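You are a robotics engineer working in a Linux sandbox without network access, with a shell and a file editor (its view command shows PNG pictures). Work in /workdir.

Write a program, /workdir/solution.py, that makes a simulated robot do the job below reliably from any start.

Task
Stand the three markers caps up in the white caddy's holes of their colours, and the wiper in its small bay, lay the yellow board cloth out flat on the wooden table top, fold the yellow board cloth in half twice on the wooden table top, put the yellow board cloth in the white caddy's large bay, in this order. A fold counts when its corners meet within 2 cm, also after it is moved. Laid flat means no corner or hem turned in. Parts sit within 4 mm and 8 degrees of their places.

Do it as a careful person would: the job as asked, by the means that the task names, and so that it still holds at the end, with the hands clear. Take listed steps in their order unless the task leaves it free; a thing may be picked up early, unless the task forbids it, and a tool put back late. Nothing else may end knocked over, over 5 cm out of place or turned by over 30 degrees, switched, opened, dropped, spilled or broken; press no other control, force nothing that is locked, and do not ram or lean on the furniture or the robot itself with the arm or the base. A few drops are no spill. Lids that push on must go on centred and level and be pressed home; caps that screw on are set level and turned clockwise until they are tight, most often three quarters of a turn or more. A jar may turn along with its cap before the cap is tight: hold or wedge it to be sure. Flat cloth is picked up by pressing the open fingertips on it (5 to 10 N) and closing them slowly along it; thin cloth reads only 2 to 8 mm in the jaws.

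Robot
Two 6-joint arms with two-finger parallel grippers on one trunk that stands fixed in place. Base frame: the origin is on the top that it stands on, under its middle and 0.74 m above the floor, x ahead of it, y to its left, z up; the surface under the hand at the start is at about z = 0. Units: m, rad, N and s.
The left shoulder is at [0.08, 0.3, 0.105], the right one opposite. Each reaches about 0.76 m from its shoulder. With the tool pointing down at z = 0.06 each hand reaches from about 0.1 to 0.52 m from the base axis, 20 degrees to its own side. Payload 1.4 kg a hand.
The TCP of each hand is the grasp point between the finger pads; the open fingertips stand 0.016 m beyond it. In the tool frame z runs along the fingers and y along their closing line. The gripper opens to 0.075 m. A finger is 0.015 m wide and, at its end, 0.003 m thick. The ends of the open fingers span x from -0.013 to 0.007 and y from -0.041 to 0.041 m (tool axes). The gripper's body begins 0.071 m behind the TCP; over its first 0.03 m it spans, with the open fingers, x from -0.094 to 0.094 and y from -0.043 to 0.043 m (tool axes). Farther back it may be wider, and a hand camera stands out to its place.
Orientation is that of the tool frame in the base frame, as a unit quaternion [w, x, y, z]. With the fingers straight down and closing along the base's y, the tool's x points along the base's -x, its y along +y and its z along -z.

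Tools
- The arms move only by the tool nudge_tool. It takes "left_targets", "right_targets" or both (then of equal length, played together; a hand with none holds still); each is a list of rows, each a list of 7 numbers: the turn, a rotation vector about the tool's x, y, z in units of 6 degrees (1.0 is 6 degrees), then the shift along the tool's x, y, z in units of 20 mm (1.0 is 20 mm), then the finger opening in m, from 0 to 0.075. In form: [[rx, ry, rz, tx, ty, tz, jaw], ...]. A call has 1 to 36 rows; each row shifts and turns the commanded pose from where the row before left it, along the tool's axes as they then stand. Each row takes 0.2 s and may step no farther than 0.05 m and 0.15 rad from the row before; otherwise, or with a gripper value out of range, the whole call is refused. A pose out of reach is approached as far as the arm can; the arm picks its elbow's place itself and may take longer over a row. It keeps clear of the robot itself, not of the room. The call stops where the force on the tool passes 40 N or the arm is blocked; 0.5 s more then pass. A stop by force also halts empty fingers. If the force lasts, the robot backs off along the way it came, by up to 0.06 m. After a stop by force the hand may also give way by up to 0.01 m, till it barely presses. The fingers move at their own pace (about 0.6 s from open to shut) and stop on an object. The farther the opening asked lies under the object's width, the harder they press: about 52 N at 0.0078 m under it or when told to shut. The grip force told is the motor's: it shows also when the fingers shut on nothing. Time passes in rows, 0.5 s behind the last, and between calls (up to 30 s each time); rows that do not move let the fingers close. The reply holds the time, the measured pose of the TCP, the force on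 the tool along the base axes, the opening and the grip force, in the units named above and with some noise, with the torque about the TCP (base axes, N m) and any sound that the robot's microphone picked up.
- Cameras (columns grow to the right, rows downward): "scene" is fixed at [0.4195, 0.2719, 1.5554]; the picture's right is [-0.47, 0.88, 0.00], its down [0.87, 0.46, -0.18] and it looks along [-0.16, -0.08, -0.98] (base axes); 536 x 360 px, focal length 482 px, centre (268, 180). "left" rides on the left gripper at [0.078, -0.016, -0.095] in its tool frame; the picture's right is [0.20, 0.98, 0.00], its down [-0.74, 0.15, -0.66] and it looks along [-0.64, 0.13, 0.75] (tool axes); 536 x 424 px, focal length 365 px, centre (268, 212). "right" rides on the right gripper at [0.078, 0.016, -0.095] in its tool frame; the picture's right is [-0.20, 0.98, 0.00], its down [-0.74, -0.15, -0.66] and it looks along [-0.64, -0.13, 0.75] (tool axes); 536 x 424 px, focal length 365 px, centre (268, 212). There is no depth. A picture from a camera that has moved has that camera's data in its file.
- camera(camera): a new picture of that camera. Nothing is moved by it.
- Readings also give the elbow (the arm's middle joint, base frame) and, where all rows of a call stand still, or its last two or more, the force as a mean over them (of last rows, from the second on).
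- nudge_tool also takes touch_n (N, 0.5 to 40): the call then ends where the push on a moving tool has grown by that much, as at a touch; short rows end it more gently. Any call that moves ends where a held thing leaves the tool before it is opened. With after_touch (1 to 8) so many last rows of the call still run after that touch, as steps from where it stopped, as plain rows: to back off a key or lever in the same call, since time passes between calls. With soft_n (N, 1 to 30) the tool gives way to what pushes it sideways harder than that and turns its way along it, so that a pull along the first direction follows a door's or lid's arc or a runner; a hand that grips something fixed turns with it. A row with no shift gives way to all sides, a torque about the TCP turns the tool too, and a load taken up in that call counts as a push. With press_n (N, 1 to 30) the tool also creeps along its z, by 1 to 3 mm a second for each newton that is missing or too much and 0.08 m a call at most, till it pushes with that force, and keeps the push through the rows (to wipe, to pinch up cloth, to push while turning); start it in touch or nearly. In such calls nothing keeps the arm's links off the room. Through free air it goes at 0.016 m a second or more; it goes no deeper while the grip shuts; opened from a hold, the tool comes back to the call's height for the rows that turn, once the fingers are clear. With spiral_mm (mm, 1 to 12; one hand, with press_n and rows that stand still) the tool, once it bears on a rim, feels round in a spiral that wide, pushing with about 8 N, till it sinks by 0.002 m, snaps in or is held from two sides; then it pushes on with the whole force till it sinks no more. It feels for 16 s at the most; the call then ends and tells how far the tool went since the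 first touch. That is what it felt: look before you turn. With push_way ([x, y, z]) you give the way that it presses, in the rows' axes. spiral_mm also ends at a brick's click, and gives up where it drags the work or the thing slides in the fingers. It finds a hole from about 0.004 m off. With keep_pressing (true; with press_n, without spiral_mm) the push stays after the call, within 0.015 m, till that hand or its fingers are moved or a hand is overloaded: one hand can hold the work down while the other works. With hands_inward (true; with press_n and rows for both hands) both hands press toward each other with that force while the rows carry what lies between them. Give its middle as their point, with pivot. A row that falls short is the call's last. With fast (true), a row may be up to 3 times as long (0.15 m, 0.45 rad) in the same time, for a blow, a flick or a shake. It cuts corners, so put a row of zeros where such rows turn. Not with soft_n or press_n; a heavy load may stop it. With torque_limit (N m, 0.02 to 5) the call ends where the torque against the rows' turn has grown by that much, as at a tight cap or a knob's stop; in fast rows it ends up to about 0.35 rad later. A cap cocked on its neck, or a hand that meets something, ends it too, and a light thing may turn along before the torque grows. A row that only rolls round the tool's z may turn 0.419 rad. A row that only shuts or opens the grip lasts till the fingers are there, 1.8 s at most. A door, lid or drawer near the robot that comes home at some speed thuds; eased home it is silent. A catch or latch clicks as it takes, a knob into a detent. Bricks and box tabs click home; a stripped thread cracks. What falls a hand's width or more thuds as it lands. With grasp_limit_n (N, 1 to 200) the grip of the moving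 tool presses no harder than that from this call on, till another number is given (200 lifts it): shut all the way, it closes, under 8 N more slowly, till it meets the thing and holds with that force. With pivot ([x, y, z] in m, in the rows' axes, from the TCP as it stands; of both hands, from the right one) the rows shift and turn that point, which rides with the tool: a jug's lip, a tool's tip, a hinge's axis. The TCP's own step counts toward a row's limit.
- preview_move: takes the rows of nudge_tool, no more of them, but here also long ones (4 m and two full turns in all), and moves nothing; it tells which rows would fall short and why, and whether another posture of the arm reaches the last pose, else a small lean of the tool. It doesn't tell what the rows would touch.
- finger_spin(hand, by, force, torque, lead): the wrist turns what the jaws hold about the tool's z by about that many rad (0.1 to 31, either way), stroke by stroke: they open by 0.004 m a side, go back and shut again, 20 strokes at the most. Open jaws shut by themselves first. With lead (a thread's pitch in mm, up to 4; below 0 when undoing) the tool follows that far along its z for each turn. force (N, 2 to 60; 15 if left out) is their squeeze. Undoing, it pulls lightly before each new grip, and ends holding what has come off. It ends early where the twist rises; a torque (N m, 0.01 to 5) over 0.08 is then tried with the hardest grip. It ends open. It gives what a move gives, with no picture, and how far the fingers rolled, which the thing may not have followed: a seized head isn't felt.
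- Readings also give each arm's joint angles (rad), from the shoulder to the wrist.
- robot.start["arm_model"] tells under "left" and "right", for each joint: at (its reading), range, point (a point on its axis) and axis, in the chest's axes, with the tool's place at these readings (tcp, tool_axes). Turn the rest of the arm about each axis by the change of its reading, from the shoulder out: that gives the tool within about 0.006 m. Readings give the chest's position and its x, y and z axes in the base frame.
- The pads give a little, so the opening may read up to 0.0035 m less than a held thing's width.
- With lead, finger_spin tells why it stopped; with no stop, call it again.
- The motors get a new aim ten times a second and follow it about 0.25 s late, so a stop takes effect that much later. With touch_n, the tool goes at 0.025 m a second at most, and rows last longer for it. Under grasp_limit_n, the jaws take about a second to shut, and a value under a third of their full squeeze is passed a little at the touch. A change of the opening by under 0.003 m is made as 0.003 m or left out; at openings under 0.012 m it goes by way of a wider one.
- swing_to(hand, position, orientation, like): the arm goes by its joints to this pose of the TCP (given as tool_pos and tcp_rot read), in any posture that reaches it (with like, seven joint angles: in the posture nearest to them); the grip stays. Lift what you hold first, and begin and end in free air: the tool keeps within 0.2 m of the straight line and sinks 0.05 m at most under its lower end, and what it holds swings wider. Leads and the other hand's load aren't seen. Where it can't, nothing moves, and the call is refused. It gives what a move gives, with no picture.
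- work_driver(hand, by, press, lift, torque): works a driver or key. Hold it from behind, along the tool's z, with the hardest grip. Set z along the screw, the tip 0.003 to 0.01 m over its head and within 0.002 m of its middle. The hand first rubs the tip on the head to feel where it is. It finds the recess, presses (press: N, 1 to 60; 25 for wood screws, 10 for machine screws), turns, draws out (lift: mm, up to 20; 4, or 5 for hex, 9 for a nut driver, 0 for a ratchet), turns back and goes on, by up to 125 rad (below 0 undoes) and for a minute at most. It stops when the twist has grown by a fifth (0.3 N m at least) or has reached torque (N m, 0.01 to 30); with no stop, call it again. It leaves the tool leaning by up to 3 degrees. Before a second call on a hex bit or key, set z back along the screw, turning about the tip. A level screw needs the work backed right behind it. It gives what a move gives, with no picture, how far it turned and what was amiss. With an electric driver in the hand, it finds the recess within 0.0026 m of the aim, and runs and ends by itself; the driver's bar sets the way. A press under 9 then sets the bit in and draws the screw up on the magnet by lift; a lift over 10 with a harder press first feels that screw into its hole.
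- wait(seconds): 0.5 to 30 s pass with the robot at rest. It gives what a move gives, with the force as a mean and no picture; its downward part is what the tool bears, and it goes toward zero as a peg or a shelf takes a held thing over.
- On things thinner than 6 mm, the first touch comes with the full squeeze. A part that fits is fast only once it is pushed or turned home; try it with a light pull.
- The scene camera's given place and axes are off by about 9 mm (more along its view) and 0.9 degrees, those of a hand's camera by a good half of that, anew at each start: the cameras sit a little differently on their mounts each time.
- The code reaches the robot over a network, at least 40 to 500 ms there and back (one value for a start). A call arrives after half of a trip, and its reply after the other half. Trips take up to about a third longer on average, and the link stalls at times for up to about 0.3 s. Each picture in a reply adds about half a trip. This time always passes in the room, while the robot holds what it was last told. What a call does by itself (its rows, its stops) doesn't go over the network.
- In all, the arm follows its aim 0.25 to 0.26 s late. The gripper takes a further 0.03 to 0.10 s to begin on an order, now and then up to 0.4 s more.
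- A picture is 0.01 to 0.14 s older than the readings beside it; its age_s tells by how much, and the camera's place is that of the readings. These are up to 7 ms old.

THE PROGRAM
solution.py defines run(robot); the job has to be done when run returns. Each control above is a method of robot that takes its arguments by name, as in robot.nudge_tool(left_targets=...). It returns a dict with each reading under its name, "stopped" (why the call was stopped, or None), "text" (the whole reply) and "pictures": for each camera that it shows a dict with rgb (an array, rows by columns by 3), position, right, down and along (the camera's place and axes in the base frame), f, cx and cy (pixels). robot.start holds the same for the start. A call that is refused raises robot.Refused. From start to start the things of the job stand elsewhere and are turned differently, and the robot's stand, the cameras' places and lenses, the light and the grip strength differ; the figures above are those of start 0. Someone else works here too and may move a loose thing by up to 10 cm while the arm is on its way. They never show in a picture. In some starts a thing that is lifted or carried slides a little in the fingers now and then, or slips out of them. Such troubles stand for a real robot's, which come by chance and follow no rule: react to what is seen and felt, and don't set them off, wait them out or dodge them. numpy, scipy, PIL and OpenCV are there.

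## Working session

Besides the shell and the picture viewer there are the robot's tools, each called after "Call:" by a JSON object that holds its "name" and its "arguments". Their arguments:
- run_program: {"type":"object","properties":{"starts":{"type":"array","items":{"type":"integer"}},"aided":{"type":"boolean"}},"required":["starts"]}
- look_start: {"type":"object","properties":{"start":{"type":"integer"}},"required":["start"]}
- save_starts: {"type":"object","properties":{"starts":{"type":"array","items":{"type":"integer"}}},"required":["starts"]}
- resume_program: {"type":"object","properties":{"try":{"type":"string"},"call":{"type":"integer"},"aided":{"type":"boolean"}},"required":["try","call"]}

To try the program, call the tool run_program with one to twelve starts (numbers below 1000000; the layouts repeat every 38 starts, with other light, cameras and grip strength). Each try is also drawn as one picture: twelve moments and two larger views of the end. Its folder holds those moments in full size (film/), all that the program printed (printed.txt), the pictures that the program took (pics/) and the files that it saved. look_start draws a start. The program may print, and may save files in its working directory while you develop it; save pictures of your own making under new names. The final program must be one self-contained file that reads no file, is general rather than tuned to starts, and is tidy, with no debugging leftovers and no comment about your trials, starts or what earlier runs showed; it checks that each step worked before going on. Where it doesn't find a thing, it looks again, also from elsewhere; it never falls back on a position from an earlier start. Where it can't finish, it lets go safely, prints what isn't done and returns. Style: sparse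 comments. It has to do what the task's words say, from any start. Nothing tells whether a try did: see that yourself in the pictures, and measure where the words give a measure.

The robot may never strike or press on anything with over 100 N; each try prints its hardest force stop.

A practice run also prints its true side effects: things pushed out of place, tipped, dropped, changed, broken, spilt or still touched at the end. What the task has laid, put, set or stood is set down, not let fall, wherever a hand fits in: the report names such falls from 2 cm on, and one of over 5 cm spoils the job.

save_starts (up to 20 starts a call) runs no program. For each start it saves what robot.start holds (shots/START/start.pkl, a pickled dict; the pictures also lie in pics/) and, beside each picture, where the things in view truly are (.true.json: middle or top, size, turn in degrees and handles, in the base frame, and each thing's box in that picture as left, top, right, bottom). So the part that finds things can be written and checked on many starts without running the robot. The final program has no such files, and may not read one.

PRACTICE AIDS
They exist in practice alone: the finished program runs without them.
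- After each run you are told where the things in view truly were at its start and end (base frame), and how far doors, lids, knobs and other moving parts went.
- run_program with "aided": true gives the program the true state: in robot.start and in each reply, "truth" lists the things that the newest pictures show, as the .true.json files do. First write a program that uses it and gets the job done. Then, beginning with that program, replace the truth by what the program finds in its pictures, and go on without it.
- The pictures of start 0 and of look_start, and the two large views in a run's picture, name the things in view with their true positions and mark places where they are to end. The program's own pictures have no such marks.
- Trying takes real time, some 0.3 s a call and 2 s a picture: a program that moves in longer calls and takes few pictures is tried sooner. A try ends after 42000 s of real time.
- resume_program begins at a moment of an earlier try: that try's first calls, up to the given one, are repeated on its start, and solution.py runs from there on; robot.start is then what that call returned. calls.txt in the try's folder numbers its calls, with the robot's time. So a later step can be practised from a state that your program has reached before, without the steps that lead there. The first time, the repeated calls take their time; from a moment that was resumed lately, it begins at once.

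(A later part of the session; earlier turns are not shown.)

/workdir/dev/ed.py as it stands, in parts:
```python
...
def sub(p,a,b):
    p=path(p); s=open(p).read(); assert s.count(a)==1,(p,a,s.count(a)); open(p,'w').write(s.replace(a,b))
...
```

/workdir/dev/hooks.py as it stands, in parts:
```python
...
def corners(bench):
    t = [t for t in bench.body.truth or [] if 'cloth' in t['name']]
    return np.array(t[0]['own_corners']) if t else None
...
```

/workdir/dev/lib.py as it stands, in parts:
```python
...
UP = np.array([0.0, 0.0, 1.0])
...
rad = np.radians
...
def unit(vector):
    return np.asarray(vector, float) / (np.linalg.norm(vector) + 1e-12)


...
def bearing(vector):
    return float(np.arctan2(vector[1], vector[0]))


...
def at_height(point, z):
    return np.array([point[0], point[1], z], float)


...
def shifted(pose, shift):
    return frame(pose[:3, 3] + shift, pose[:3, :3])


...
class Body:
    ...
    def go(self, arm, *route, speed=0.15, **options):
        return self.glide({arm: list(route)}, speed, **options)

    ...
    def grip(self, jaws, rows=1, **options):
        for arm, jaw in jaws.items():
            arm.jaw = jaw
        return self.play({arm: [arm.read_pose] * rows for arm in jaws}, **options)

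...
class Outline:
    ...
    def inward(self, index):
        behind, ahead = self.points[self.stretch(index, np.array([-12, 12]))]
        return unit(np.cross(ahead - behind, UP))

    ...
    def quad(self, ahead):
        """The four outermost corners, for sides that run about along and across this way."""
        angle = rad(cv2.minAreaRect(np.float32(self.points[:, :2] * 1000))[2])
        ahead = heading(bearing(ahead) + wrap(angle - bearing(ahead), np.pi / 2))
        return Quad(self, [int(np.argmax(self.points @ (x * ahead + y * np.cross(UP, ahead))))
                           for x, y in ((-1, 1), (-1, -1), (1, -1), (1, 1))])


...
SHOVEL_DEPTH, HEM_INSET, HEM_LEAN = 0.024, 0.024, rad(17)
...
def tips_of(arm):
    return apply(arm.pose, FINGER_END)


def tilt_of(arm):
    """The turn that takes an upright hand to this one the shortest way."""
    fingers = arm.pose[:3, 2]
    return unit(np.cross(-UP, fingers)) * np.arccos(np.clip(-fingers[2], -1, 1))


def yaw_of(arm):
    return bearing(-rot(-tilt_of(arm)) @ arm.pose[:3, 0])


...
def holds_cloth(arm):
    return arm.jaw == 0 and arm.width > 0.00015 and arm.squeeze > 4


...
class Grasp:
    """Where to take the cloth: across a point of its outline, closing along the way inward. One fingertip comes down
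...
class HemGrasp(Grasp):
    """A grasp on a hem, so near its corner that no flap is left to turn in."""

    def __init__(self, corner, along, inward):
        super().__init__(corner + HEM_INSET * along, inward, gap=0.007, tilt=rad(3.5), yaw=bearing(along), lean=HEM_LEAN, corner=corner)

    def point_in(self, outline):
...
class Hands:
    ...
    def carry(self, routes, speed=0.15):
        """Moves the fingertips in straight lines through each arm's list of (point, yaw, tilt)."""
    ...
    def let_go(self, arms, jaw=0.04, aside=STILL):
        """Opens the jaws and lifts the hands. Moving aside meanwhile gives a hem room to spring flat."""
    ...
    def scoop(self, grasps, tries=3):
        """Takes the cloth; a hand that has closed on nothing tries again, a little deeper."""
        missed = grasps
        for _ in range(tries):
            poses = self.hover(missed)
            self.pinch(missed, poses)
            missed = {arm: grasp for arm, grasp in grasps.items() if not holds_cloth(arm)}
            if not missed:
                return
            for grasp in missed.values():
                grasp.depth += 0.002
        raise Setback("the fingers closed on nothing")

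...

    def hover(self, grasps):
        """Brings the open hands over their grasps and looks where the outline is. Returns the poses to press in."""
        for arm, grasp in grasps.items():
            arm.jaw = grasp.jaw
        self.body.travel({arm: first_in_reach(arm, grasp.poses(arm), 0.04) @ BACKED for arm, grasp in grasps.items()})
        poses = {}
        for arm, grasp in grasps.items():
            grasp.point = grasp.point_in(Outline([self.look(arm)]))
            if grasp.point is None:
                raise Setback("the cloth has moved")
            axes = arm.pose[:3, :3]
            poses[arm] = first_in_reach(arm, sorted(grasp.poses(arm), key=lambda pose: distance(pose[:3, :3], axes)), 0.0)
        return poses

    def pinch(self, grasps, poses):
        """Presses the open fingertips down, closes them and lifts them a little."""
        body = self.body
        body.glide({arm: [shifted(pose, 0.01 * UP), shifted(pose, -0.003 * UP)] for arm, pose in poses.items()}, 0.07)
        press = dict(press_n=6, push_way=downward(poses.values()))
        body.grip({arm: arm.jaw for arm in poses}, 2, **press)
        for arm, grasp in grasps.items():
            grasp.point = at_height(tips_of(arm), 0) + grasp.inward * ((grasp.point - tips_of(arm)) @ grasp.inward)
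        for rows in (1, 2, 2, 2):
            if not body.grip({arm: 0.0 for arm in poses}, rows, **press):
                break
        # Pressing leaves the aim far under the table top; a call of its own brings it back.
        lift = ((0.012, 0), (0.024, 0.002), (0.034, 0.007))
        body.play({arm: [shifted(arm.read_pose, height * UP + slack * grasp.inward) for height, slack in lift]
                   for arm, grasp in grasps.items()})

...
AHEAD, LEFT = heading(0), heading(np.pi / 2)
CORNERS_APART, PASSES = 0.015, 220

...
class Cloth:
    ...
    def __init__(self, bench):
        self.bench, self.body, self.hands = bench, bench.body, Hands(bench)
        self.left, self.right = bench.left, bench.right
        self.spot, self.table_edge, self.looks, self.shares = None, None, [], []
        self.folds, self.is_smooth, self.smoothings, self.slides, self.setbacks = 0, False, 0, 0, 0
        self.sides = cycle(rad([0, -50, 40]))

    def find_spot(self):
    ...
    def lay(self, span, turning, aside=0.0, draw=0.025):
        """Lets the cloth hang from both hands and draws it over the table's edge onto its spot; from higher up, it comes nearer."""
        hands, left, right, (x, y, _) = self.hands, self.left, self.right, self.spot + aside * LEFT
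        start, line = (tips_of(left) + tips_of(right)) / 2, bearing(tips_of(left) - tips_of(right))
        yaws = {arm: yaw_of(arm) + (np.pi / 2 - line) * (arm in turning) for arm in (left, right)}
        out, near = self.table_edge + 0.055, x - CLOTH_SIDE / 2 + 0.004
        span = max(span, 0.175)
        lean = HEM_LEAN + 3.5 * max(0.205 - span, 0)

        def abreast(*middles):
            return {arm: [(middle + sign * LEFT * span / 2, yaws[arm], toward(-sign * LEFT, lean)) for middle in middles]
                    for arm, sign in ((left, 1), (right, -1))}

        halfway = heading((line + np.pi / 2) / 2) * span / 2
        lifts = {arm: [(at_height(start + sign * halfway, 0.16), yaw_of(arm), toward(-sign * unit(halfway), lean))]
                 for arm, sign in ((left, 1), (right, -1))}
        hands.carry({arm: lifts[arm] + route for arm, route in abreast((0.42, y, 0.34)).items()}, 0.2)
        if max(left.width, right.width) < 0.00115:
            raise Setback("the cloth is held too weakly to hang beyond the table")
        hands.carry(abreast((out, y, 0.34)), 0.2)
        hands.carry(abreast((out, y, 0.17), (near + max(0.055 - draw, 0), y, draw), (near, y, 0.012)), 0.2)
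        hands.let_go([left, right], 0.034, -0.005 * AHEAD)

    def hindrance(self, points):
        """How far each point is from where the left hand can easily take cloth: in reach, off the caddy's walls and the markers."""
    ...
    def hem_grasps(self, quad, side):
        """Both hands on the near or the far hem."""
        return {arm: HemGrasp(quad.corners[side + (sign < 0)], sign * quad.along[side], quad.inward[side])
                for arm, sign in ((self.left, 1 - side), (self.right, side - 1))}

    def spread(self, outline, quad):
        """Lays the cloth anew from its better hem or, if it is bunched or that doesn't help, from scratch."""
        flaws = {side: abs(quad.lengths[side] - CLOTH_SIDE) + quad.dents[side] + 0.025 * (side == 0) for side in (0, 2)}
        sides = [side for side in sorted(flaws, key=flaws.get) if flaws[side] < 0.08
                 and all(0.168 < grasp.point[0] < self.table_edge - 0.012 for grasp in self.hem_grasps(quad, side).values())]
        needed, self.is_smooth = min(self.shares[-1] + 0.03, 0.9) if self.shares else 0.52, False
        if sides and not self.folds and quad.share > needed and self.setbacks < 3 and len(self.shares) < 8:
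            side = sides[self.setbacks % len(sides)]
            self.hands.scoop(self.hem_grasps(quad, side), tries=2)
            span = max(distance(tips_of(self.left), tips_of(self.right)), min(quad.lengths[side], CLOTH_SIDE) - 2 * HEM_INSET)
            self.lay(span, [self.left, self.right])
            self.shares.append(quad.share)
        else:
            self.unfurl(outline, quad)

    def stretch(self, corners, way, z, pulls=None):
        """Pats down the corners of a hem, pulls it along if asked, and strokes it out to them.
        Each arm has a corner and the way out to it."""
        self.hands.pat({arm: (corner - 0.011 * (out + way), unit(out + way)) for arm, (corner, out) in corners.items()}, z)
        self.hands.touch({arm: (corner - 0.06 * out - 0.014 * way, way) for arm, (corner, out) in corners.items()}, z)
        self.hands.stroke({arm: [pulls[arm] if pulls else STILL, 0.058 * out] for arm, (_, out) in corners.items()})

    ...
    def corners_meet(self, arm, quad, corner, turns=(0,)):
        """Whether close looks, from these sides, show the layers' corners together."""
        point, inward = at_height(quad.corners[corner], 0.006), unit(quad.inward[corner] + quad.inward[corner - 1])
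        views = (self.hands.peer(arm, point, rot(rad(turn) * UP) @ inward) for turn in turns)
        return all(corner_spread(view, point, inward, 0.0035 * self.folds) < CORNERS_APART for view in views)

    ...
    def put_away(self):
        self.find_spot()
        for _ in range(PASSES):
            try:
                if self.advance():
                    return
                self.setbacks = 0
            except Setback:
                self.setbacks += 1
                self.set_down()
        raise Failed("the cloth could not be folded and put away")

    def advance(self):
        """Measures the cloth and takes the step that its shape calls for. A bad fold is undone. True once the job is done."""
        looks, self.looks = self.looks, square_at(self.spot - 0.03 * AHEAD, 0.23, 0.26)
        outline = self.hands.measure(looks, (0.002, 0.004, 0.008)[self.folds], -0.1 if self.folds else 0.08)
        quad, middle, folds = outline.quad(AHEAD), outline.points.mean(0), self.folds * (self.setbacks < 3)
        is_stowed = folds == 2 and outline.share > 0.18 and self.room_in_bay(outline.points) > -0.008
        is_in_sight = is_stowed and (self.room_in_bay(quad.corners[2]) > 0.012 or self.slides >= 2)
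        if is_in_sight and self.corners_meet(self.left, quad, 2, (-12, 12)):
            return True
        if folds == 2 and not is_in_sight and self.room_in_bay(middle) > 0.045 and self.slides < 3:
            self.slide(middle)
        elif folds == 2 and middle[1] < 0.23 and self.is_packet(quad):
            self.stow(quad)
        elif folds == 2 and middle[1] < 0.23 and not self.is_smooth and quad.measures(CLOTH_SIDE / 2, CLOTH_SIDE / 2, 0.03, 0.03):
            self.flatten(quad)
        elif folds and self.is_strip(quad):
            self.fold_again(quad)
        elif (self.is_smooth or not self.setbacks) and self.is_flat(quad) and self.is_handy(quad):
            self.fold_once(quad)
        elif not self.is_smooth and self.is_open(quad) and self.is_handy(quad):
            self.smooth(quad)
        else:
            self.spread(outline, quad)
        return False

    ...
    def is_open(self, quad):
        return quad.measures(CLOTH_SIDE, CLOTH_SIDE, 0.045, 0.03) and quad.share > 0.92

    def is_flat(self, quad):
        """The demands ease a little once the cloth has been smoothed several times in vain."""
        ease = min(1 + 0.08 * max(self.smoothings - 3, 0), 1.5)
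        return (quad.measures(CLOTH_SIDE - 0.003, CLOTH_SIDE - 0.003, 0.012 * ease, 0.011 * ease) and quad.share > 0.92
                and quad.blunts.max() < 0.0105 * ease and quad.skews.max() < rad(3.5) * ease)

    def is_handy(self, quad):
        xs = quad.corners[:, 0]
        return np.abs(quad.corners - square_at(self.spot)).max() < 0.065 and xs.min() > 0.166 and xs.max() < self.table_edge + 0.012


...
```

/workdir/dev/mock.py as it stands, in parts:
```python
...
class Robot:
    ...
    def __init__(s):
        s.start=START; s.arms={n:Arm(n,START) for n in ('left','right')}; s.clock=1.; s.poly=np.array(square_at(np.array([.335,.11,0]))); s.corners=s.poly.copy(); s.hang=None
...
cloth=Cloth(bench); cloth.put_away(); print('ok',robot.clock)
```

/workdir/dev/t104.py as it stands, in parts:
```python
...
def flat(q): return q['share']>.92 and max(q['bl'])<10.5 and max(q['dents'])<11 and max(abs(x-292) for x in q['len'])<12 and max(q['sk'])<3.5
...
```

```bash
cd /workdir; cat dev/src/h_outline.py; cat dev/src/b_motion.py; cat dev/dbg.py
```

```text
CLOTH_SIDE = 0.295
TABLE = Plan((-0.05, 0.65), (-0.3, 0.9), 0.002)


def top_view(views, colours, z):
    """How like the colours each cell of the table is, and how far off the nearest camera that saw it was."""
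    total, weights = 0, 1e-9
    for view in views:
        eye = view.camera.position
        weight = (TABLE.draw(view, view.clear, z) > 0.99) / ((TABLE.x - eye[0]) ** 2 + (TABLE.y - eye[1]) ** 2 + eye[2] ** 2) ** 4
        total = total + weight * TABLE.draw(view, np.max([view.likeness(colour) for colour in colours], 0), z)
        weights = weights + weight
    return total / weights, np.float32(weights ** -0.125)


def line_strength(image):
    fine = image - cv2.GaussianBlur(image, (0, 0), 2.5)
    return np.max([np.hypot(*(cv2.filter2D(fine, -1, cv2.getGaborKernel((25, 25), 1.3, angle, 6, 0.3, phase)) for phase in (0, np.pi / 2)))
                   for angle in rad(np.arange(0, 180, 15))], 0)


def in_sight(fence, spot):
    """The cells that have no fence between them and this cell of the diagonal."""
    cells = np.indices(fence.shape)
    return ~np.any([fence[tuple(np.int32(cells + share * (spot - cells) + 0.5))] for share in np.linspace(0, 1, 120)], 0)


def corner_spread(view, corner, inward, thickness):
    """How far apart the corners of a stack of cloth are. Hems show as fine lines, which fence off the top layer."""
    steps = np.arange(-0.03, 0.062, 0.0005)
    cells = corner + steps[:, None, None] * (rot(rad(45) * UP) @ inward) + steps[:, None] * (rot(rad(-45) * UP) @ inward)
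    pixels = view.camera.project(cells)
    clear = sample(view.clear, pixels) > 0.99
    cloth = ndimage.binary_opening(clear & (sample(view.likeness("yellow"), pixels) > 0.5))
    if cloth.mean() < 0.15:
        return np.inf
    strength = line_strength(sample(view.log[..., :2].mean(2), pixels))
    lines = ndimage.label(clear & (strength > 2.5 * np.percentile(strength[cloth], 25)))[0]
    fence = (lines > 0) & (np.bincount(lines.ravel())[lines] > 60)
    patches = ndimage.label(ndimage.binary_opening(clear & in_sight(fence, 165), iterations=3))[0]
    top = patches == np.bincount(patches[-45:, -45:].ravel(), minlength=2)[1:].argmax() + 1
    if np.sum(top & cloth) < 2000:
        return np.inf
    for _ in range(4):
        level = ndimage.maximum_filter(np.where(top, strength, 0), 3)
        top |= (level > 0) & (strength > level)
    patches = ndimage.label(cloth | top)[0]
    outer, upper = ([cells[mask][np.argmin(cells[mask] @ rot(turn * UP) @ inward)] for turn in rad([-fan, 0, fan])]
                    for mask, fan in ((patches == patches[top][0], 28), (top, 20)))
    ray = corner - view.camera.position
    return max(distance(outer[0], outer[2]), *(distance(a + ray * thickness / ray[2], b) for a, b in product(upper, outer)))


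class Corner:
    """A corner of the cloth's outline: its tip, the ways along its edges and into it, and where these edges would meet."""

    def __init__(self, tip, lines):
        self.tip, self.edges, self.apex = tip, [way for _, way in lines], crossing(lines)[0]
        self.inward = unit(sum(self.edges))
        self.is_square = abs(self.edges[0] @ self.edges[1]) < 0.35


class Outline:
    """The cloth's outline on the table, pieced together from views."""

    def __init__(self, views, z=0.002):
        yellow, ranges = top_view(views, ["yellow"], z)
        self.mask = cv2.morphologyEx(np.uint8(yellow > 0.5), cv2.MORPH_OPEN, np.ones((3, 3), np.uint8))
        contours = cv2.findContours(cv2.morphologyEx(self.mask, cv2.MORPH_CLOSE, np.ones((7, 7), np.uint8)),
                                    cv2.RETR_EXTERNAL, cv2.CHAIN_APPROX_NONE)[0]
        cells = max(contours, key=cv2.contourArea)[:, 0] if contours else np.zeros((1, 2), np.int32)
        self.share = cv2.contourArea(cells) * (TABLE.step / CLOTH_SIDE) ** 2
        self.found = self.share > 0.015
        cells = ndimage.gaussian_filter1d(cells.astype(float), 1.0, axis=0, mode="wrap")
        closed = np.r_[cells, cells[:1]]
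        lengths = np.r_[0, np.cumsum(np.linalg.norm(np.diff(closed, axis=0), axis=1))]
        cells = np.stack([np.interp(np.arange(0, lengths[-1] + 1e-6, 1.0), lengths, column) for column in closed.T], 1)
        self.points = np.c_[TABLE.to_table(cells), np.zeros(len(cells))]
        self.ranges = sample(cv2.dilate(ranges, np.ones((5, 5), np.uint8)), cells, 10.0)
        self.seen = self.ranges < 2

    def stretch(self, index, steps):
        return (index + steps) % len(self.points)

    def inward(self, index):
        behind, ahead = self.points[self.stretch(index, np.array([-12, 12]))]
        return unit(np.cross(ahead - behind, UP))

    def corner(self, index, steps=range(3, 20)):
        lines = []
        for sign in (-1, 1):
            points = self.points[self.stretch(index, sign * np.array(steps))]
            way = np.linalg.svd(points - points.mean(0), full_matrices=False)[2][0]
            lines.append((points.mean(0), way * np.sign(way @ (points[-1] - points[0]))))
        return Corner(self.points[index], lines)

    def tip(self, way):
        """The corner that reaches farthest this way, or None if it is not in sight."""
        index = int(np.argmax(self.points @ way))
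        return self.corner(index) if self.found and self.seen[self.stretch(index, np.arange(-4, 5))].all() else None

    def edge(self, near, inward, radius=0.03):
        """Where the outline crosses the line that runs inward through this point, or None."""
        offsets = self.points[self.seen] - at_height(near, 0)
        along = offsets[(np.abs(offsets @ np.cross(UP, inward)) < 0.012) & (np.abs(offsets @ inward) < radius)] @ inward
        return at_height(near, 0) + inward * np.median(along) if self.found and len(along) > 2 else None

    def quad(self, ahead):
        """The four outermost corners, for sides that run about along and across this way."""
        angle = rad(cv2.minAreaRect(np.float32(self.points[:, :2] * 1000))[2])
        ahead = heading(bearing(ahead) + wrap(angle - bearing(ahead), np.pi / 2))
        return Quad(self, [int(np.argmax(self.points @ (x * ahead + y * np.cross(UP, ahead))))
                           for x, y in ((-1, 1), (-1, -1), (1, -1), (1, 1))])


def cloth_middle(view):
    outline = Outline([view])
    return outline.points.mean(0) if outline.share > 0.06 else None


class Quad:
    """Corners: near left, near right, far right, far left. Side k runs from corner k to the next one."""

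    def __init__(self, outline, indices):
        ends, self.share = [outline.corner(index, range(4, 25)) for index in indices], outline.share
        self.corners = np.array([end.apex if end.is_square and distance(end.apex, end.tip) < 0.015 else end.tip for end in ends])
        self.blunts = np.array([distance(outline.corner(index, range(12, 36)).apex, outline.points[index]) for index in indices])
        sides = np.roll(self.corners, -1, 0) - self.corners
        self.lengths = np.linalg.norm(sides, axis=1)
        self.along = sides / (self.lengths[:, None] + 1e-9)
        self.inward = np.cross(UP, self.along)
        self.skews = np.abs(np.arcsin((self.along * np.roll(self.along, 1, 0)).sum(1).clip(-1, 1)))
        depths = np.abs(((outline.points[:, None] - self.corners) * self.inward).sum(2))
        self.dents = np.array([depths[depths.argmin(1) == k, k].max(initial=0) for k in range(4)])

    def on_side(self, k, inset):
        """The point of side k that is this far from its first corner or, below zero, from its second one."""
        return self.corners[(k + (inset < 0)) % 4] + self.along[k] * inset

    def measures(self, depth, width, slack, dent):
        """Whether it is a rectangle of this size."""
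        return (np.abs(self.lengths - [width, depth, width, depth]).max() < slack and self.dents.max() < dent
                and self.skews.max() < rad(10))


CLUTTER_TOP, ARM_GAP = 0.095, 0.125
PARK = {"left": rad(45), "right": rad(5)}
HAND_POINTS = np.array([(x, y * side, z) for side in (-1, 1) for x, y, z in (
    (0, 0.04, TIP), (-0.094, 0.043, -0.071), (0.1, 0.043, -0.071), (0.11, 0.03, -0.11), (-0.04, 0.04, -0.18))])


def as_rows(poses, jaws):
    steps = [inverse(a) @ b for a, b in zip(poses, poses[1:])]
    return [np.r_[rotvec(step[:3, :3]) / rad(6), step[:3, 3] / 0.02, min(jaw, JAW_OPEN)].tolist() for step, jaw in zip(steps, jaws)]


class Body:
    """Moves the arms through true poses and keeps their readings."""

    def __init__(self, robot):
        self.robot = robot
        self.left, self.right = Arm("left", robot.start), Arm("right", robot.start)
        self.posts = []

    def call(self, tool, **arguments):
        reply = getattr(self.robot, tool)(**arguments)
        if "clock" in reply:
            self.left.read(reply)
            self.right.read(reply)
        return reply

    def play(self, paths, openings=None, **options):
        """Runs paths of read poses, one row a pose. Returns why it stopped early, or None."""
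        rows = {}
        for arm, path in paths.items():
            jaws = [arm.jaw] * len(path) if openings is None else arm.jaw * np.array(openings)
            rows[arm.side + "_targets"], arm.jaw = as_rows([arm.read_pose] + path, jaws), jaws[-1]
        for first in range(0, len(next(iter(rows.values()))), 36):
            stopped = self.call("nudge_tool", **{k: v[first:first + 36] for k, v in rows.items()}, **options)["stopped"]
            if stopped:
                return stopped
        return None

    def follow(self, routes, speed, spin=0.66, **options):
        """Runs equally long lists of joint readings together, in rows that start and end softly."""
        curves = {arm: [arm.read_pose] + [arm.forward(joints) for joints in route] for arm, route in routes.items()}
        cost = np.max([[max(distance(a[:3, 3], b[:3, 3]) / speed, np.linalg.norm(rotvec(a[:3, :3].T @ b[:3, :3])) / spin, 1e-6)
                        for a, b in zip(curve, curve[1:])] for curve in curves.values()], 0)
        times = np.r_[0, np.cumsum(cost)]
        count = int(np.ceil(times[-1] / 0.2))
        weights = np.ones(count + 1 if count > 1 else 1)
        weights[[0, -1]] = 0.5
        marks = np.interp(np.cumsum(weights) / weights.sum() * times[-1], times, np.arange(len(times)))
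        indices = np.minimum(marks.astype(int), len(cost) - 1)
        stopped = self.play({arm: [blend(curve[i], curve[i + 1], m - i) for i, m in zip(indices, marks)]
                             for arm, curve in curves.items()}, **options)
        if not stopped and max(distance(arm.read_pose[:3, 3], curve[-1][:3, 3]) for arm, curve in curves.items()) > 0.035:
            return "the arm fell short"
        return stopped

    def glide(self, routes, speed=0.15, **options):
        """Straight lines through the true poses of each arm's route."""
        return self.follow({arm: arm.trace([arm.pose] + route, arm.joints) for arm, route in routes.items()}, speed, **options)

    def go(self, arm, *route, speed=0.15, **options):
        return self.glide({arm: list(route)}, speed, **options)

    def allows(self, arm, route):
        """Whether the hand can follow the route, with room to spare toward its base."""
        route = [shifted(pose, 0.008 * unit(arm.base - at_height(pose[:3, 3], 0))) for pose in route]
        try:
            poses = [arm.forward(joints) for joints in arm.trace([arm.pose] + route, arm.joints)]
        except Setback:
            return False
        rows = as_rows([arm.read_pose] + poses, [arm.jaw] * len(poses))
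        return "short" not in self.robot.preview_move(**{arm.side + "_targets": rows})["text"]

    def miss(self, arm, goal):
        """How far, seen from above, the load or else the TCP is from where the goal would have it."""
        points = arm.load if len(arm.load) else np.zeros((1, 3))
        return np.linalg.norm((apply(arm.pose, points) - apply(goal, points))[:, :2], axis=1).max()

    def settle(self, arm, goal, tolerance=0.001, tries=4):
        """Friction holds each joint back, but by the same amount whenever it comes from the same side."""
        route = arm.trace([arm.pose, goal, shifted(goal, -0.01 * UP)], arm.joints)
        joints, side = route[3], np.sign(route[-1] - route[3])
        if np.abs(joints - arm.joints).max() > 0.06:
            self.follow({arm: route[:3] + [joints - 0.02 * side]}, 0.1)
        for _ in range(tries):
            self.play({arm: [arm.forward(joints - back * side) for back in (0.018, 0.018, 0.011, 0.005, 0)]})
            if self.miss(arm, goal) < tolerance and abs(arm.position[2] - goal[2, 3]) < 0.003:
                break

    def grip(self, jaws, rows=1, **options):
        for arm, jaw in jaws.items():
            arm.jaw = jaw
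        return self.play({arm: [arm.read_pose] * rows for arm in jaws}, **options)

    def gap(self, left, right):
        """The distance between the arms at these joint readings."""
        return np.linalg.norm(self.left.skeleton(left)[:, None] - self.right.skeleton(right), axis=2).min()

    def headroom(self, arm, joints):
        """How far the hand and its load are above whatever may stand on the table."""
        points = apply(arm.true_pose(joints), np.r_[HAND_POINTS, arm.load])
        tops = np.full(len(points), CLUTTER_TOP)
        for post in self.posts:
            tops = np.maximum(tops, post[2] + np.minimum(0.015, 0.15 - 1.4 * np.linalg.norm(points[:, :2] - post[:2], axis=1)))
        return float((points[:, 2] - tops).min())

    def over_posts(self, pose):
        """The pose, raised if the fingers would come near a standing marker."""
        return shifted(pose, 0.055 * UP * any(distance(pose[:2, 3], post[:2]) < 0.085 for post in self.posts))

    def rise(self, arm, joints):
        """Joint readings on the way straight up from these ones until the hand is clear."""
        route, start = [joints], arm.true_pose(joints)
        for height in np.arange(0.015, 0.2, 0.015):
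            if self.headroom(arm, route[-1]) > 0:
                break
            pose = arm.within_reach(shifted(start, UP * height), route[-1], margin=0.0)
            route.append(arm.solve(pose, route[-1], margin=0.0))
        return route

    def passage(self, arm, start, goal):
        """Joint readings that lead up from the start, over everything and down to the goal."""
        up, down = self.rise(arm, start), self.rise(arm, goal)[::-1]
        shares = np.linspace(0, 1, 21)[1:-1, None]
        for hump in np.arange(0, 0.8, 0.05):
            over = up[-1] + shares * (down[0] - up[-1]) - hump * np.sin(np.pi * shares) * np.eye(6)[1]
            if min(self.headroom(arm, joints) for joints in over) > -0.005:
                break
        return up[1:] + list(over) + down

    def rehearse(self, legs):
        """The routes for these goals in turn, and how near they bring the arms to each other."""
        now, plan, gaps = {arm: arm.joints for arm in (self.left, self.right)}, [], []
        for leg in legs:
            routes = {arm: self.passage(arm, now[arm], goal) for arm, goal in leg.items()}
            longest = max(map(len, routes.values()))
            plan.append({arm: route + route[-1:] * (longest - len(route)) for arm, route in routes.items()})
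            for k in range(longest):
                now.update({arm: route[k] for arm, route in plan[-1].items()})
                gaps.append(self.gap(*now.values()))
        return min(gaps), plan

    def parking(self, arm):
        return arm.solve(pointing(arm.base + 0.2 * heading(PARK[arm.side]) + 0.14 * UP, PARK[arm.side], 0.2))

    def travel(self, goals, speed=0.22):
        """Takes each arm to a pose or to joint readings, from free air to free air. An empty hand gives way."""
        goals = {arm: goal if np.ndim(goal) == 1 else arm.solve(goal) for arm, goal in goals.items()}
        if any(goal is None for goal in goals.values()):
            raise Setback("a place is out of reach")
        singly = [{arm: goal} for arm, goal in goals.items()]
        orders = [[goals]] + [singly, singly[::-1]] * (len(goals) > 1)
        orders += [[{arm: self.parking(arm)}] + sorted(singly, key=lambda leg: arm in leg)
                   for arm in (self.right, self.left) if arm.jaw > 0 and list(goals) != [arm]]
        for _ in range(3):
            plans = []
            for legs in orders:
                plans.append(self.rehearse(legs))
                if plans[-1][0] > min(ARM_GAP, self.gap(self.left.joints, self.right.joints) - 0.005):
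                    break
            stopped = None
            for routes in max(plans, key=lambda plan: plan[0])[1]:
                stopped = stopped or self.follow(routes, speed)
            if not stopped:
                return
        raise Setback(f"an arm was stopped on its way: {stopped}")

    def park(self, *arms):
        for arm in arms:
            arm.jaw = JAW_OPEN
        self.travel({arm: self.parking(arm) for arm in arms})


import pickle, traceback, time
np.set_printoptions(linewidth=200, suppress=True, precision=4)
LOG = open('log.txt', 'w'); COUNT = dict(call=0, pic=0)
def log(*a): print(*a, file=LOG, flush=True)
_call = Body.call
def call(self, tool, **k):
    r = _call(self, tool, **k); COUNT['call'] += 1; self.reply = r
    if tool == 'camera':
        COUNT['pic'] += 1; self.truth = r.get('truth'); log(COUNT['call'], 'camera', k['camera'])
    else:
        arms = [a for a in (self.left, self.right) if a.side + '_targets' in k]
        log(COUNT['call'], 't%.1f' % r['clock'], *[f"{a.side[0]}{len(k[a.side+'_targets'])} {(a.position*1000).round(1)} w{a.width*1000:.1f} g{r[a.side+'_grasp_force']:.0f} f{r[a.side+'_wrist_force'][2]:.0f} roll{np.degrees(a.pose[2,1]):.1f}" for a in arms], {n: v for n, v in k.items() if 'targets' not in n} or '', (r['stopped'] or '')[:70], '|'.join(l for l in r['text'].splitlines() if 'sound' in l or 'short' in l))
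    return r
Body.call = call
_look = Bench.look
VIEWS = []; KEEP = set()
class Packed:
    def __init__(s, rgb): s.data = cv2.imencode('.jpg', rgb, [cv2.IMWRITE_JPEG_QUALITY, 96, cv2.IMWRITE_JPEG_SAMPLING_FACTOR, cv2.IMWRITE_JPEG_SAMPLING_FACTOR_444])[1].tobytes()
    def __reduce__(s): return eval, ("__import__('cv2').imdecode(__import__('numpy').frombuffer(d, 'uint8'), 1)", dict(d=s.data))
def look(self, arm=None):
    v = _look(self, arm); v.n = COUNT['call']; v.fits = []
    VIEWS.append(dict(n=v.n, picture=dict(v.picture, rgb=Packed(v.picture['rgb'])), side=arm and arm.side, reply={k: x for k, x in self.body.reply.items() if k != 'pictures'}, camera=v.camera.pose, mount=arm and arm.mount, offsets=arm and arm.offsets, truth=self.body.truth, fits=v.fits, cast=self.casts['scene' if arm is None else arm.side]))
    return v
Bench.look = look
QUIET = []
def quiet(f):
    def g(view, *a, **k):
        QUIET.append(1); r = f(view, *a, **k); QUIET.pop()
        if not QUIET: note(view, r)
        return r
    return g
def note(v, f):
    v.fits.append((f.model.__name__, f.camera.pose, f.pose, f.share))
    log('   fit', v.n, f.model.__name__, '%.2f' % f.share, f.count, (f.pose[:3, 3] * 1000).round(1), np.degrees(rotvec(f.pose[:3, :3])).round(1))
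fit_caddy, held_marker = quiet(fit_caddy), quiet(held_marker)
_fit = Fit.__init__
def fit_init(self, sights, model, guess, spread, stages, pivot=None):
    _fit(self, sights, model, guess, spread, stages, pivot)
    v, c = sights[0]; self.model, self.camera = model, c
    if model is not ring_edges and hasattr(v, 'fits') and not QUIET:
        note(v, self)
Fit.__init__ = fit_init
_solve = Calibration.solve
def cal_solve(self):
    m = _solve(self); log('   cal', m.round(1), [np.degrees(a.offsets[:6]).round(1).tolist() for a in self.arms], (self.caddy[:3, 3] * 1000).round(1), len(self.tips)); return m
Calibration.solve = cal_solve
_miss = Body.miss
def miss(self, arm, goal):
    m = _miss(self, arm, goal); log('   miss %.1f dz %.1f' % (m * 1000, (arm.position[2] - goal[2, 3]) * 1000)); return m
Body.miss = miss
def save_state(bench, name='state.pkl'):
    robot, views = bench.body.robot, bench.views
    bench.body.robot = None; bench.views = []
    pickle.dump(dict(call=COUNT['call'], casts=bench.casts, caddy=bench.caddy, colours=bench.hole_colours, posts=bench.body.posts, arms={a.side: vars(a) for a in (bench.left, bench.right)}), open(name, 'wb'))
    bench.body.robot, bench.views = robot, views
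def guarded(f):
    def run(robot):
        try: f(robot)
        except Exception: print(traceback.format_exc()[-900:]); log(traceback.format_exc())
        pickle.dump([v for k, v in enumerate(VIEWS) if k < 330 or k > len(VIEWS) - 60 or v['n'] in KEEP], open('views.pkl', 'wb'))
    return run
def restore(robot, run, name='state.pkl'):
    S = pickle.load(open(f'/workdir/runs/{run}/{name}', 'rb')); now = robot.start
    first = pickle.load(open(f'/workdir/runs/{run}/start.pkl', 'rb')); pickle.dump(first, open('start.pkl', 'wb'))
    class Old: start = first
    bench = Bench(Old); bench.body.robot = robot
    for a in (bench.left, bench.right): vars(a).update(S['arms'][a.side]); a.offsets = np.r_[a.offsets, 0, 0, 0][:9]
    bench.casts, bench.caddy, bench.hole_colours, bench.body.posts = S['casts'], S['caddy'], S['colours'], S['posts']
    bench.body.call('wait', seconds=0.5); COUNT['call'] = S['call']; COUNT['call'] += 1
    return bench
def restore3(robot):
    bench = restore(robot, '011_start3'); c = pickle.load(open('/workdir/dev/cal3.pkl', 'rb'))
    for a, (o, m) in zip((bench.left, bench.right), c): a.offsets, a.mount = np.r_[o, 0, 0, 0], m
    bench.caddy = c[2]; bench.body.posts = [at_height(p, 0.139) for p in apply(c[2], HOLES)]
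    bench.casts['right'] = pickle.load(open('/workdir/runs/013_start3/views.pkl', 'rb'))[0]['cast']
    return bench
def T(bench, tag=''):
    t = [t for t in bench.body.truth or [] if 'cloth' in t['name']]
    log('  TRUTH', tag, t and [(np.array(t[0]['own_corners']) * 1000).astype(int).tolist(), t[0]['lies_open'], t[0]['top_z']])

def S(bench, tag=''):
    v = bench.look(); T(bench, tag); return v
def desc(c):
    return None if c is None else ((c.tip * 1000).astype(int)[:2], 'in', int(np.degrees(bearing(c.inward))), c.is_square)
def again(robot, run, name='state.pkl'):
    return restore(robot, run, name)
def variant():
    import fcntl
    with open('/workdir/dev/queue.txt', 'r+') as f:
        fcntl.flock(f, fcntl.LOCK_EX); lines = f.read().splitlines(); f.seek(0); f.truncate(); f.write('\n'.join(lines[1:]))
    log('VARIANT', lines[0], time.strftime('%H:%M:%S')); return eval('dict(%s)' % lines[0])
```

```bash
cd /workdir; cp -r dev/src dev/src_093; cat dev/ed.py; cd dev; cat > e9.py <<'EOF'
from ed import sub
sub('i_hands', '''    def __init__(self, corner, along, inward):
        super().__init__(corner + HEM_INSET * along, inward, gap=0.007, tilt=rad(3.5), yaw=bearing(along), lean=HEM_LEAN, corner=corner)
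''', '''    def __init__(self, corner, along, inward, *shape):
        super().__init__(corner + HEM_INSET * along, inward, *shape, yaw=bearing(along), lean=HEM_LEAN, corner=corner)
''')
sub('i_hands', 'grasp.depth += 0.002\n', 'grasp.depth += 0.0025\n')
sub('i_hands', '''        body.grip({arm: arm.jaw for arm in poses}, 2, **press)
        for arm, grasp in grasps.items():
''', '''        for _ in range(3):
            before = {arm: tips_of(arm) for arm in poses}
            body.grip({arm: arm.jaw for arm in poses}, 2, **press)
            if all(tips_of(arm)[2] > tips[2] - 0.002 for arm, tips in before.items()):
                break
        for arm, grasp in grasps.items():
''')
sub('i_hands', '''    def hover(self, grasps):
''', '''    def uncurl(self, arm, point, inward):
        """Takes a corner that curls up, turns it over like a page and draws it back out flat."""
        pose = self.hover({arm: Grasp(point, inward, 0.013, 0.017, 0.0)})[arm]
        for _ in range(2):
            self.body.go(arm, shifted(pose, 0.006 * UP), speed=0.06)
        self.body.grip({arm: 0.0})
        if holds_cloth(arm):
            start, yaw, tilt = at_height(tips_of(arm), 0), yaw_of(arm), tilt_of(arm)
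            for arc in (((0.025, 0.035), (0.06, 0.028), (0.07, 0.008)), ((0.05, 0.033), (0.015, 0.03), (-0.006, 0.016))):
                self.carry({arm: [(start + reach * inward + z * UP, yaw, tilt) for reach, z in arc]}, 0.1)
        self.let_go([arm], 0.03)

    def hover(self, grasps):
''')
sub('j_cloth', 'CORNERS_APART, PASSES = 0.015, 220', 'CORNERS_APART, BLUNT, PASSES = 0.0165, 0.0105, 150')
sub('j_cloth', '''        self.sides = cycle(rad([0, -50, 40]))
''', '''        self.sides, self.uncurled, self.tolerance = cycle(rad([0, -50, 40])), set(), CORNERS_APART
''')
sub('j_cloth', '''        hands.let_go([left, right], 0.034, -0.005 * AHEAD)
''', '''        hands.let_go([left, right], 0.034, -0.005 * AHEAD)
        self.uncurled.clear()
''')
sub('j_cloth', '''        """Both hands on the near or the far hem."""
        return {arm: HemGrasp(quad.corners[side + (sign < 0)], sign * quad.along[side], quad.inward[side])
                for arm, sign in ((self.left, 1 - side), (self.right, side - 1))}
''', '''        """Both hands on the near or the far hem. Stretched out, they have to reach deeper onto the cloth."""
        return {arm: HemGrasp(quad.corners[side + (sign < 0)], sign * quad.along[side], quad.inward[side],
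                              *((depth, 0.007, rad(4)) if side else ()))
                for arm, sign, depth in ((self.left, 1 - side, 0.0165), (self.right, side - 1, 0.019))}
''')
sub('j_cloth', 'len(self.shares) < 8', 'len(self.shares) < 7')
sub('j_cloth', '''    def stretch(self, corners, way, z, pulls=None):
''', '''    def curled(self, quad):
        return [k for k in range(4) if quad.blunts[k] > BLUNT and k not in self.uncurled]

    def uncurl(self, quad):
        for k in self.curled(quad):
            self.uncurled.add(k)
            self.hands.uncurl(self.right if k in (1, 2) else self.left, quad.corners[k], unit(quad.inward[k] + quad.inward[k - 1]))

    def stretch(self, corners, way, z, pulls=None):
''')
sub('j_cloth', '0.0035 * self.folds) < CORNERS_APART for view', '0.0035 * self.folds) < self.tolerance for view')
sub('j_cloth', '''        for _ in range(PASSES):
            try:
''', '''        for self.tolerance in np.linspace(CORNERS_APART, 0.02, PASSES):
            try:
''')
sub('j_cloth', '''        elif not self.is_smooth and self.is_open(quad) and self.is_handy(quad):
''', '''        elif self.is_open(quad) and self.curled(quad):
            self.uncurl(quad)
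        elif not self.is_smooth and self.is_open(quad) and self.is_handy(quad):
''')
sub('j_cloth', 'quad.blunts.max() < 0.0105 * ease', 'quad.blunts.max() < BLUNT * ease')
EOF
python3 e9.py; cd ..; diff -r dev/src_093 dev/src | grep -c '^[<>]'; cat dev/mock.py | head -60
```

```text
def path(p): return '/workdir/dev/' + (p if p.endswith('.py') else 'src/' + p + '.py')
def sub(p,a,b):
    p=path(p); s=open(p).read(); assert s.count(a)==1,(p,a,s.count(a)); open(p,'w').write(s.replace(a,b))
def between(p,a,b,new):
    p=path(p); s=open(p).read(); assert s.count(a)==1,(p,a,s.count(a)); i=s.index(a); j=s.index(b,i) if b else len(s); open(p,'w').write(s[:i]+new+s[j:])
54
# mock robot: kinematics + a drawn yellow polygon; smoke-tests solution.py (debug build). usage: python3 dev/mock.py
import sys,pickle,os,numpy as np; os.makedirs('/tmp/mock',exist_ok=True); os.chdir('/tmp/mock'); sys.path.insert(0,'/workdir')
import solution as M; from solution import *
START=pickle.load(open('/workdir/runs/058_start47/start.pkl','rb'))
class Robot:
    class Refused(Exception): pass
    def __init__(s):
        s.start=START; s.arms={n:Arm(n,START) for n in ('left','right')}; s.clock=1.; s.poly=np.array(square_at(np.array([.335,.11,0]))); s.corners=s.poly.copy(); s.hang=None
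    def reply(s):
        r=dict(clock=s.clock,stopped=None,text='',truth=[dict(name='cloth',own_corners=s.corners.tolist(),lies_open=1,top_z=0)])
        for n,a in s.arms.items():
            q=Rotation.from_matrix(a.read_pose[:3,:3]).as_quat(); r.update({n+'_tool_pos':a.read_pose[:3,3].tolist(),n+'_tcp_rot':[q[3],*q[:3]],n+'_joint angles':np.insert(a.joints,2,0).tolist(),n+'_width':max(a.jaw,.003),n+'_grasp_force':30*(a.jaw==0),n+'_wrist_force':[0,0,0]})
        return r
    def preview_move(s,**k): return dict(text='ok')
    def wait(s,**k): return s.reply()
    def nudge_tool(s,**k):
        for n,a in s.arms.items():
            P=a.read_pose
            for row in k.get(n+'_targets',[]):
                row=np.array(row); assert np.linalg.norm(row[3:6])*.02<=.0501 and np.linalg.norm(row[:3])*rad(6)<=.1501 and 0<=row[6]<=.075,row
                P=P@twist(np.r_[row[:3]*rad(6),row[3:6]*.02]); q=a.solve(P,a.joints,margin=-.05)
                if q is None: print('no IK',n,P[:3,3])
                else: a.joints=q
                a.jaw=row[6]; s.clock+=.2/len([x for x in k if 'targets' in x])
            a.read_pose=a.forward(a.joints)
        s.clock+=.7; return s.reply()
    def camera(s,camera):
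        p=dict(START['pictures'][camera]); P=given_pose(p) if camera=='scene' else s.arms[camera].read_pose@s.arms[camera].given_mount
        p.update(position=P[:3,3],right=P[:3,0],down=P[:3,1],along=P[:3,2]); cam=Camera(P,p)
        pts=cam.on_plane(np.dstack(np.indices(p['rgb'].shape[:2])[::-1]),0.002); img=np.zeros(p['rgb'].shape,np.uint8); img[:]=(178,150,109)
        img[pts[...,0]>.5]=(90,90,95); inside=np.ones(img.shape[:2],bool)
        for a,b in zip(s.poly,np.roll(s.poly,-1,0)): inside&=(pts-a)@np.cross(UP,b-a)>0
        img[inside]=(226,200,85); p['rgb']=img; s.clock+=.3
        return dict(s.reply(),pictures={camera:p})
robot=Robot(); bench=Bench(robot); bench.casts={n:np.zeros(3) for n in ('left','right','scene')}; bench.caddy=flat_frame(.303,.665,0); bench.hole_colours=COLOURS
Bench.caddy_in=lambda s,v:None
def then(name,poly,corners):
    f=getattr(Cloth,name)
    def g(s,*a):
        r=f(s,*a); robot.poly=np.array(poly); robot.corners=np.array(corners,float); print(name,'done at',int(robot.clock)); return r
    setattr(Cloth,name,g)
c=np.array([.335,.11,0]); A=square_at(c)
then('fold_once',square_at(c+AHEAD*.074,.148),[A[3]+[.012,.004,.002],A[2]+[-.01,0,.002],A[2],A[3]])
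then('fold_again',square_at(c+AHEAD*.074-LEFT*.074,.148,.148),[A[2]]*4)
then('stow',square_at(np.array([.36,.665,0]),.148,.148),[[.43,.6,0]]*4)
if hasattr(Outline,'cover'): Outline.cover=(lambda f: lambda s,*a: f(s,*a)*0)(Outline.cover)
M.PASSES=7; M.CAP=1400; M._corner_spread=(lambda f: lambda *a: (print("spread %.1f"%(f(*a)*1000)),0.005)[1])(M._corner_spread)
cloth=Cloth(bench); cloth.put_away(); print('ok',robot.clock)
```

```bash
cd /workdir; head -40 dev/t105.py; echo ....; head -50 dev/t110.py; echo ....; head -40 dev/t111.py; ls runs | tail -5; df -h /workdir | tail -1
```

```text
import re,sys,glob,numpy as np
from collections import Counter,defaultdict
why=defaultdict(Counter); tot=defaultdict(Counter)
for f in sorted(sum((glob.glob(f'/workdir/runs/{b}_start*/log.txt') for b in sys.argv[1:]),[])):
    s=''; v=''; kind=''
    for l in open(f):
        if l.startswith('VARIANT'): v=l.split()[1]
        if l.startswith('=='):
            kind=l.split()[1]; a={'unfurl':'U','lay':'L','smooth':'s','fold_once':'F','fold_again':'G','set_down':'!','stow':'W','slide':'>','flatten':'f'}.get(kind,''); s+=a; tot[v][a]+=1
        if l.startswith('  !!'): why[v][kind+':'+re.sub(r'\[.*','',l[5:].strip())]+=1
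        if l.startswith('  quad'): s+=' %d'%round(float(l.split()[1])*100)
        if l.startswith('DONE'): s+='[DONE]'
        if l.startswith('SCOOP') and kind in('spread','fold_once'):
            d=eval(l[6:])
            if d['kind']!='unfurl' and d['gap']<10:
                k=d['arm']+('f' if d['io']<0 else 'n'); tot[v][k]+=1; tot[v][k+'miss']+=not d['held']; tot[v][k+'thin']+=d['held'] and d['w']<1.15
    print(f[14:26],v,s)
for v in why:
    print(v,dict(sorted(tot[v].items())))
    for k,n in why[v].most_common(12): print('    ',n,k)
....
import re,sys,glob,numpy as np
for run in sys.argv[1:]:
    L=open(f'/workdir/runs/{run}/log.txt').read().splitlines(); print(run); sc=''
    for i,l in enumerate(L):
        m=re.search(r'TRUTH measured (\[\[.*)',l)
        if m: C=np.array(eval(m[1])[0],float)
        if l.startswith('SCOOP'):
            s=eval(l[6:]); sc+=s['arm']+('f' if s['io']<0 else 'n')+('%.1f '%s['w'] if s['held'] else 'X ')
        m=re.match(r'  quad (\S+) (\[\[.*\]\]) (\[.*?\]) dents (\[.*?\]) blunts (\[.*?\]) \[(.*)\]',l)
        if m:
            if float(m[1])>.92:
                c=C-C.mean(0); o=[int(np.argmax(c[:,0]*x+c[:,1]*y)) for x,y in ((-1,1),(-1,-1),(1,-1),(1,1))]
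                ln,d,b=map(eval,m.group(3,4,5)); sk=list(map(int,m[6].split())); Q=np.array(eval(m[2]))
                why=''.join(['L%d'%k for k in range(4) if abs(ln[k]-292)>=12]+['d%d'%k for k in range(4) if d[k]>=11]+['b%d'%k for k in range(4) if b[k]>=10.5]+['s']*(max(sk)>=4)+['x']*int(Q[:,0].min()<=166 or Q[:,0].max()>509))
                nxt=next((x.split()[1] for x in L[i:] if x.startswith('==')),'end')
                print('  ',sc[-44:].ljust(44),m[1],'own',o[0],'z',str(C[o,2].astype(int).tolist()).ljust(16),str(ln).replace(',',''),str(d).replace(',','').ljust(13),str(b).replace(',','').ljust(13),max(sk),why.ljust(10),nxt)
            sc=''
....
import re,sys,glob,numpy as np
out=[]
for f in sorted(sum((glob.glob(f'/workdir/runs/{b}_start*/log.txt') for b in sys.argv[1:]),[])):
    L=open(f).read().splitlines()
    for i,l in enumerate(L):
        m=re.search(r'TRUTH measured (\[\[.*)',l)
        if m: C=np.array(eval(m[1])[0],float)
        m=re.match(r'  quad (\S+) (\[\[.*\]\]) (\[.*?\]) dents (\[.*?\]) blunts (\[.*?\]) \[(.*)\]',l)
        if m and float(m[1])>.94:
            c=C-C.mean(0); o=[int(np.argmax(c[:,0]*x+c[:,1]*y)) for x,y in ((-1,1),(-1,-1),(1,-1),(1,1))]
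            nxt=next((x.split() for x in L[i:] if x.startswith('==')),None)
            if nxt: out.append((int(nxt[3]),f[14:26],nxt[1],o[0],C[o,2].astype(int).tolist(),eval(m[5]),eval(m[4])))
for o in sorted(o for o in out if max(o[4])>=15)[:16]: print(o)
Z=np.array([o[4] for o in out]); B=np.array([o[5] for o in out]); W=np.array([[(o[3]+k)%2 for k in range(4)] for o in out])
print(len(out))
for a,b in ((0,6),(6,8),(8,10),(10,12),(12,15),(15,20),(20,40)):
    m=(B>=a)&(B<b); print('blunt',a,b,'n',m.sum(),'weak %.2f'%W[m].mean(),'near %.2f'%(m[:,:2].sum()/m.sum()),'z hist',np.histogram(Z[m],[-99,4,8,11,14,17,22,99])[0])
print('down')
for o in sorted(o for o in out if any(b>=12 and z<4 for z,b in zip(o[4],o[5])))[:14]: print(o)
print('mid')
for o in sorted(o for o in out if any(b>=12 and 7<z<13 for z,b in zip(o[4],o[5])))[:8]: print(o)
094_start171
094_start172
094_start176
094_start177
095_start170
/dev/vda        252G   21G   61G  25% /
```

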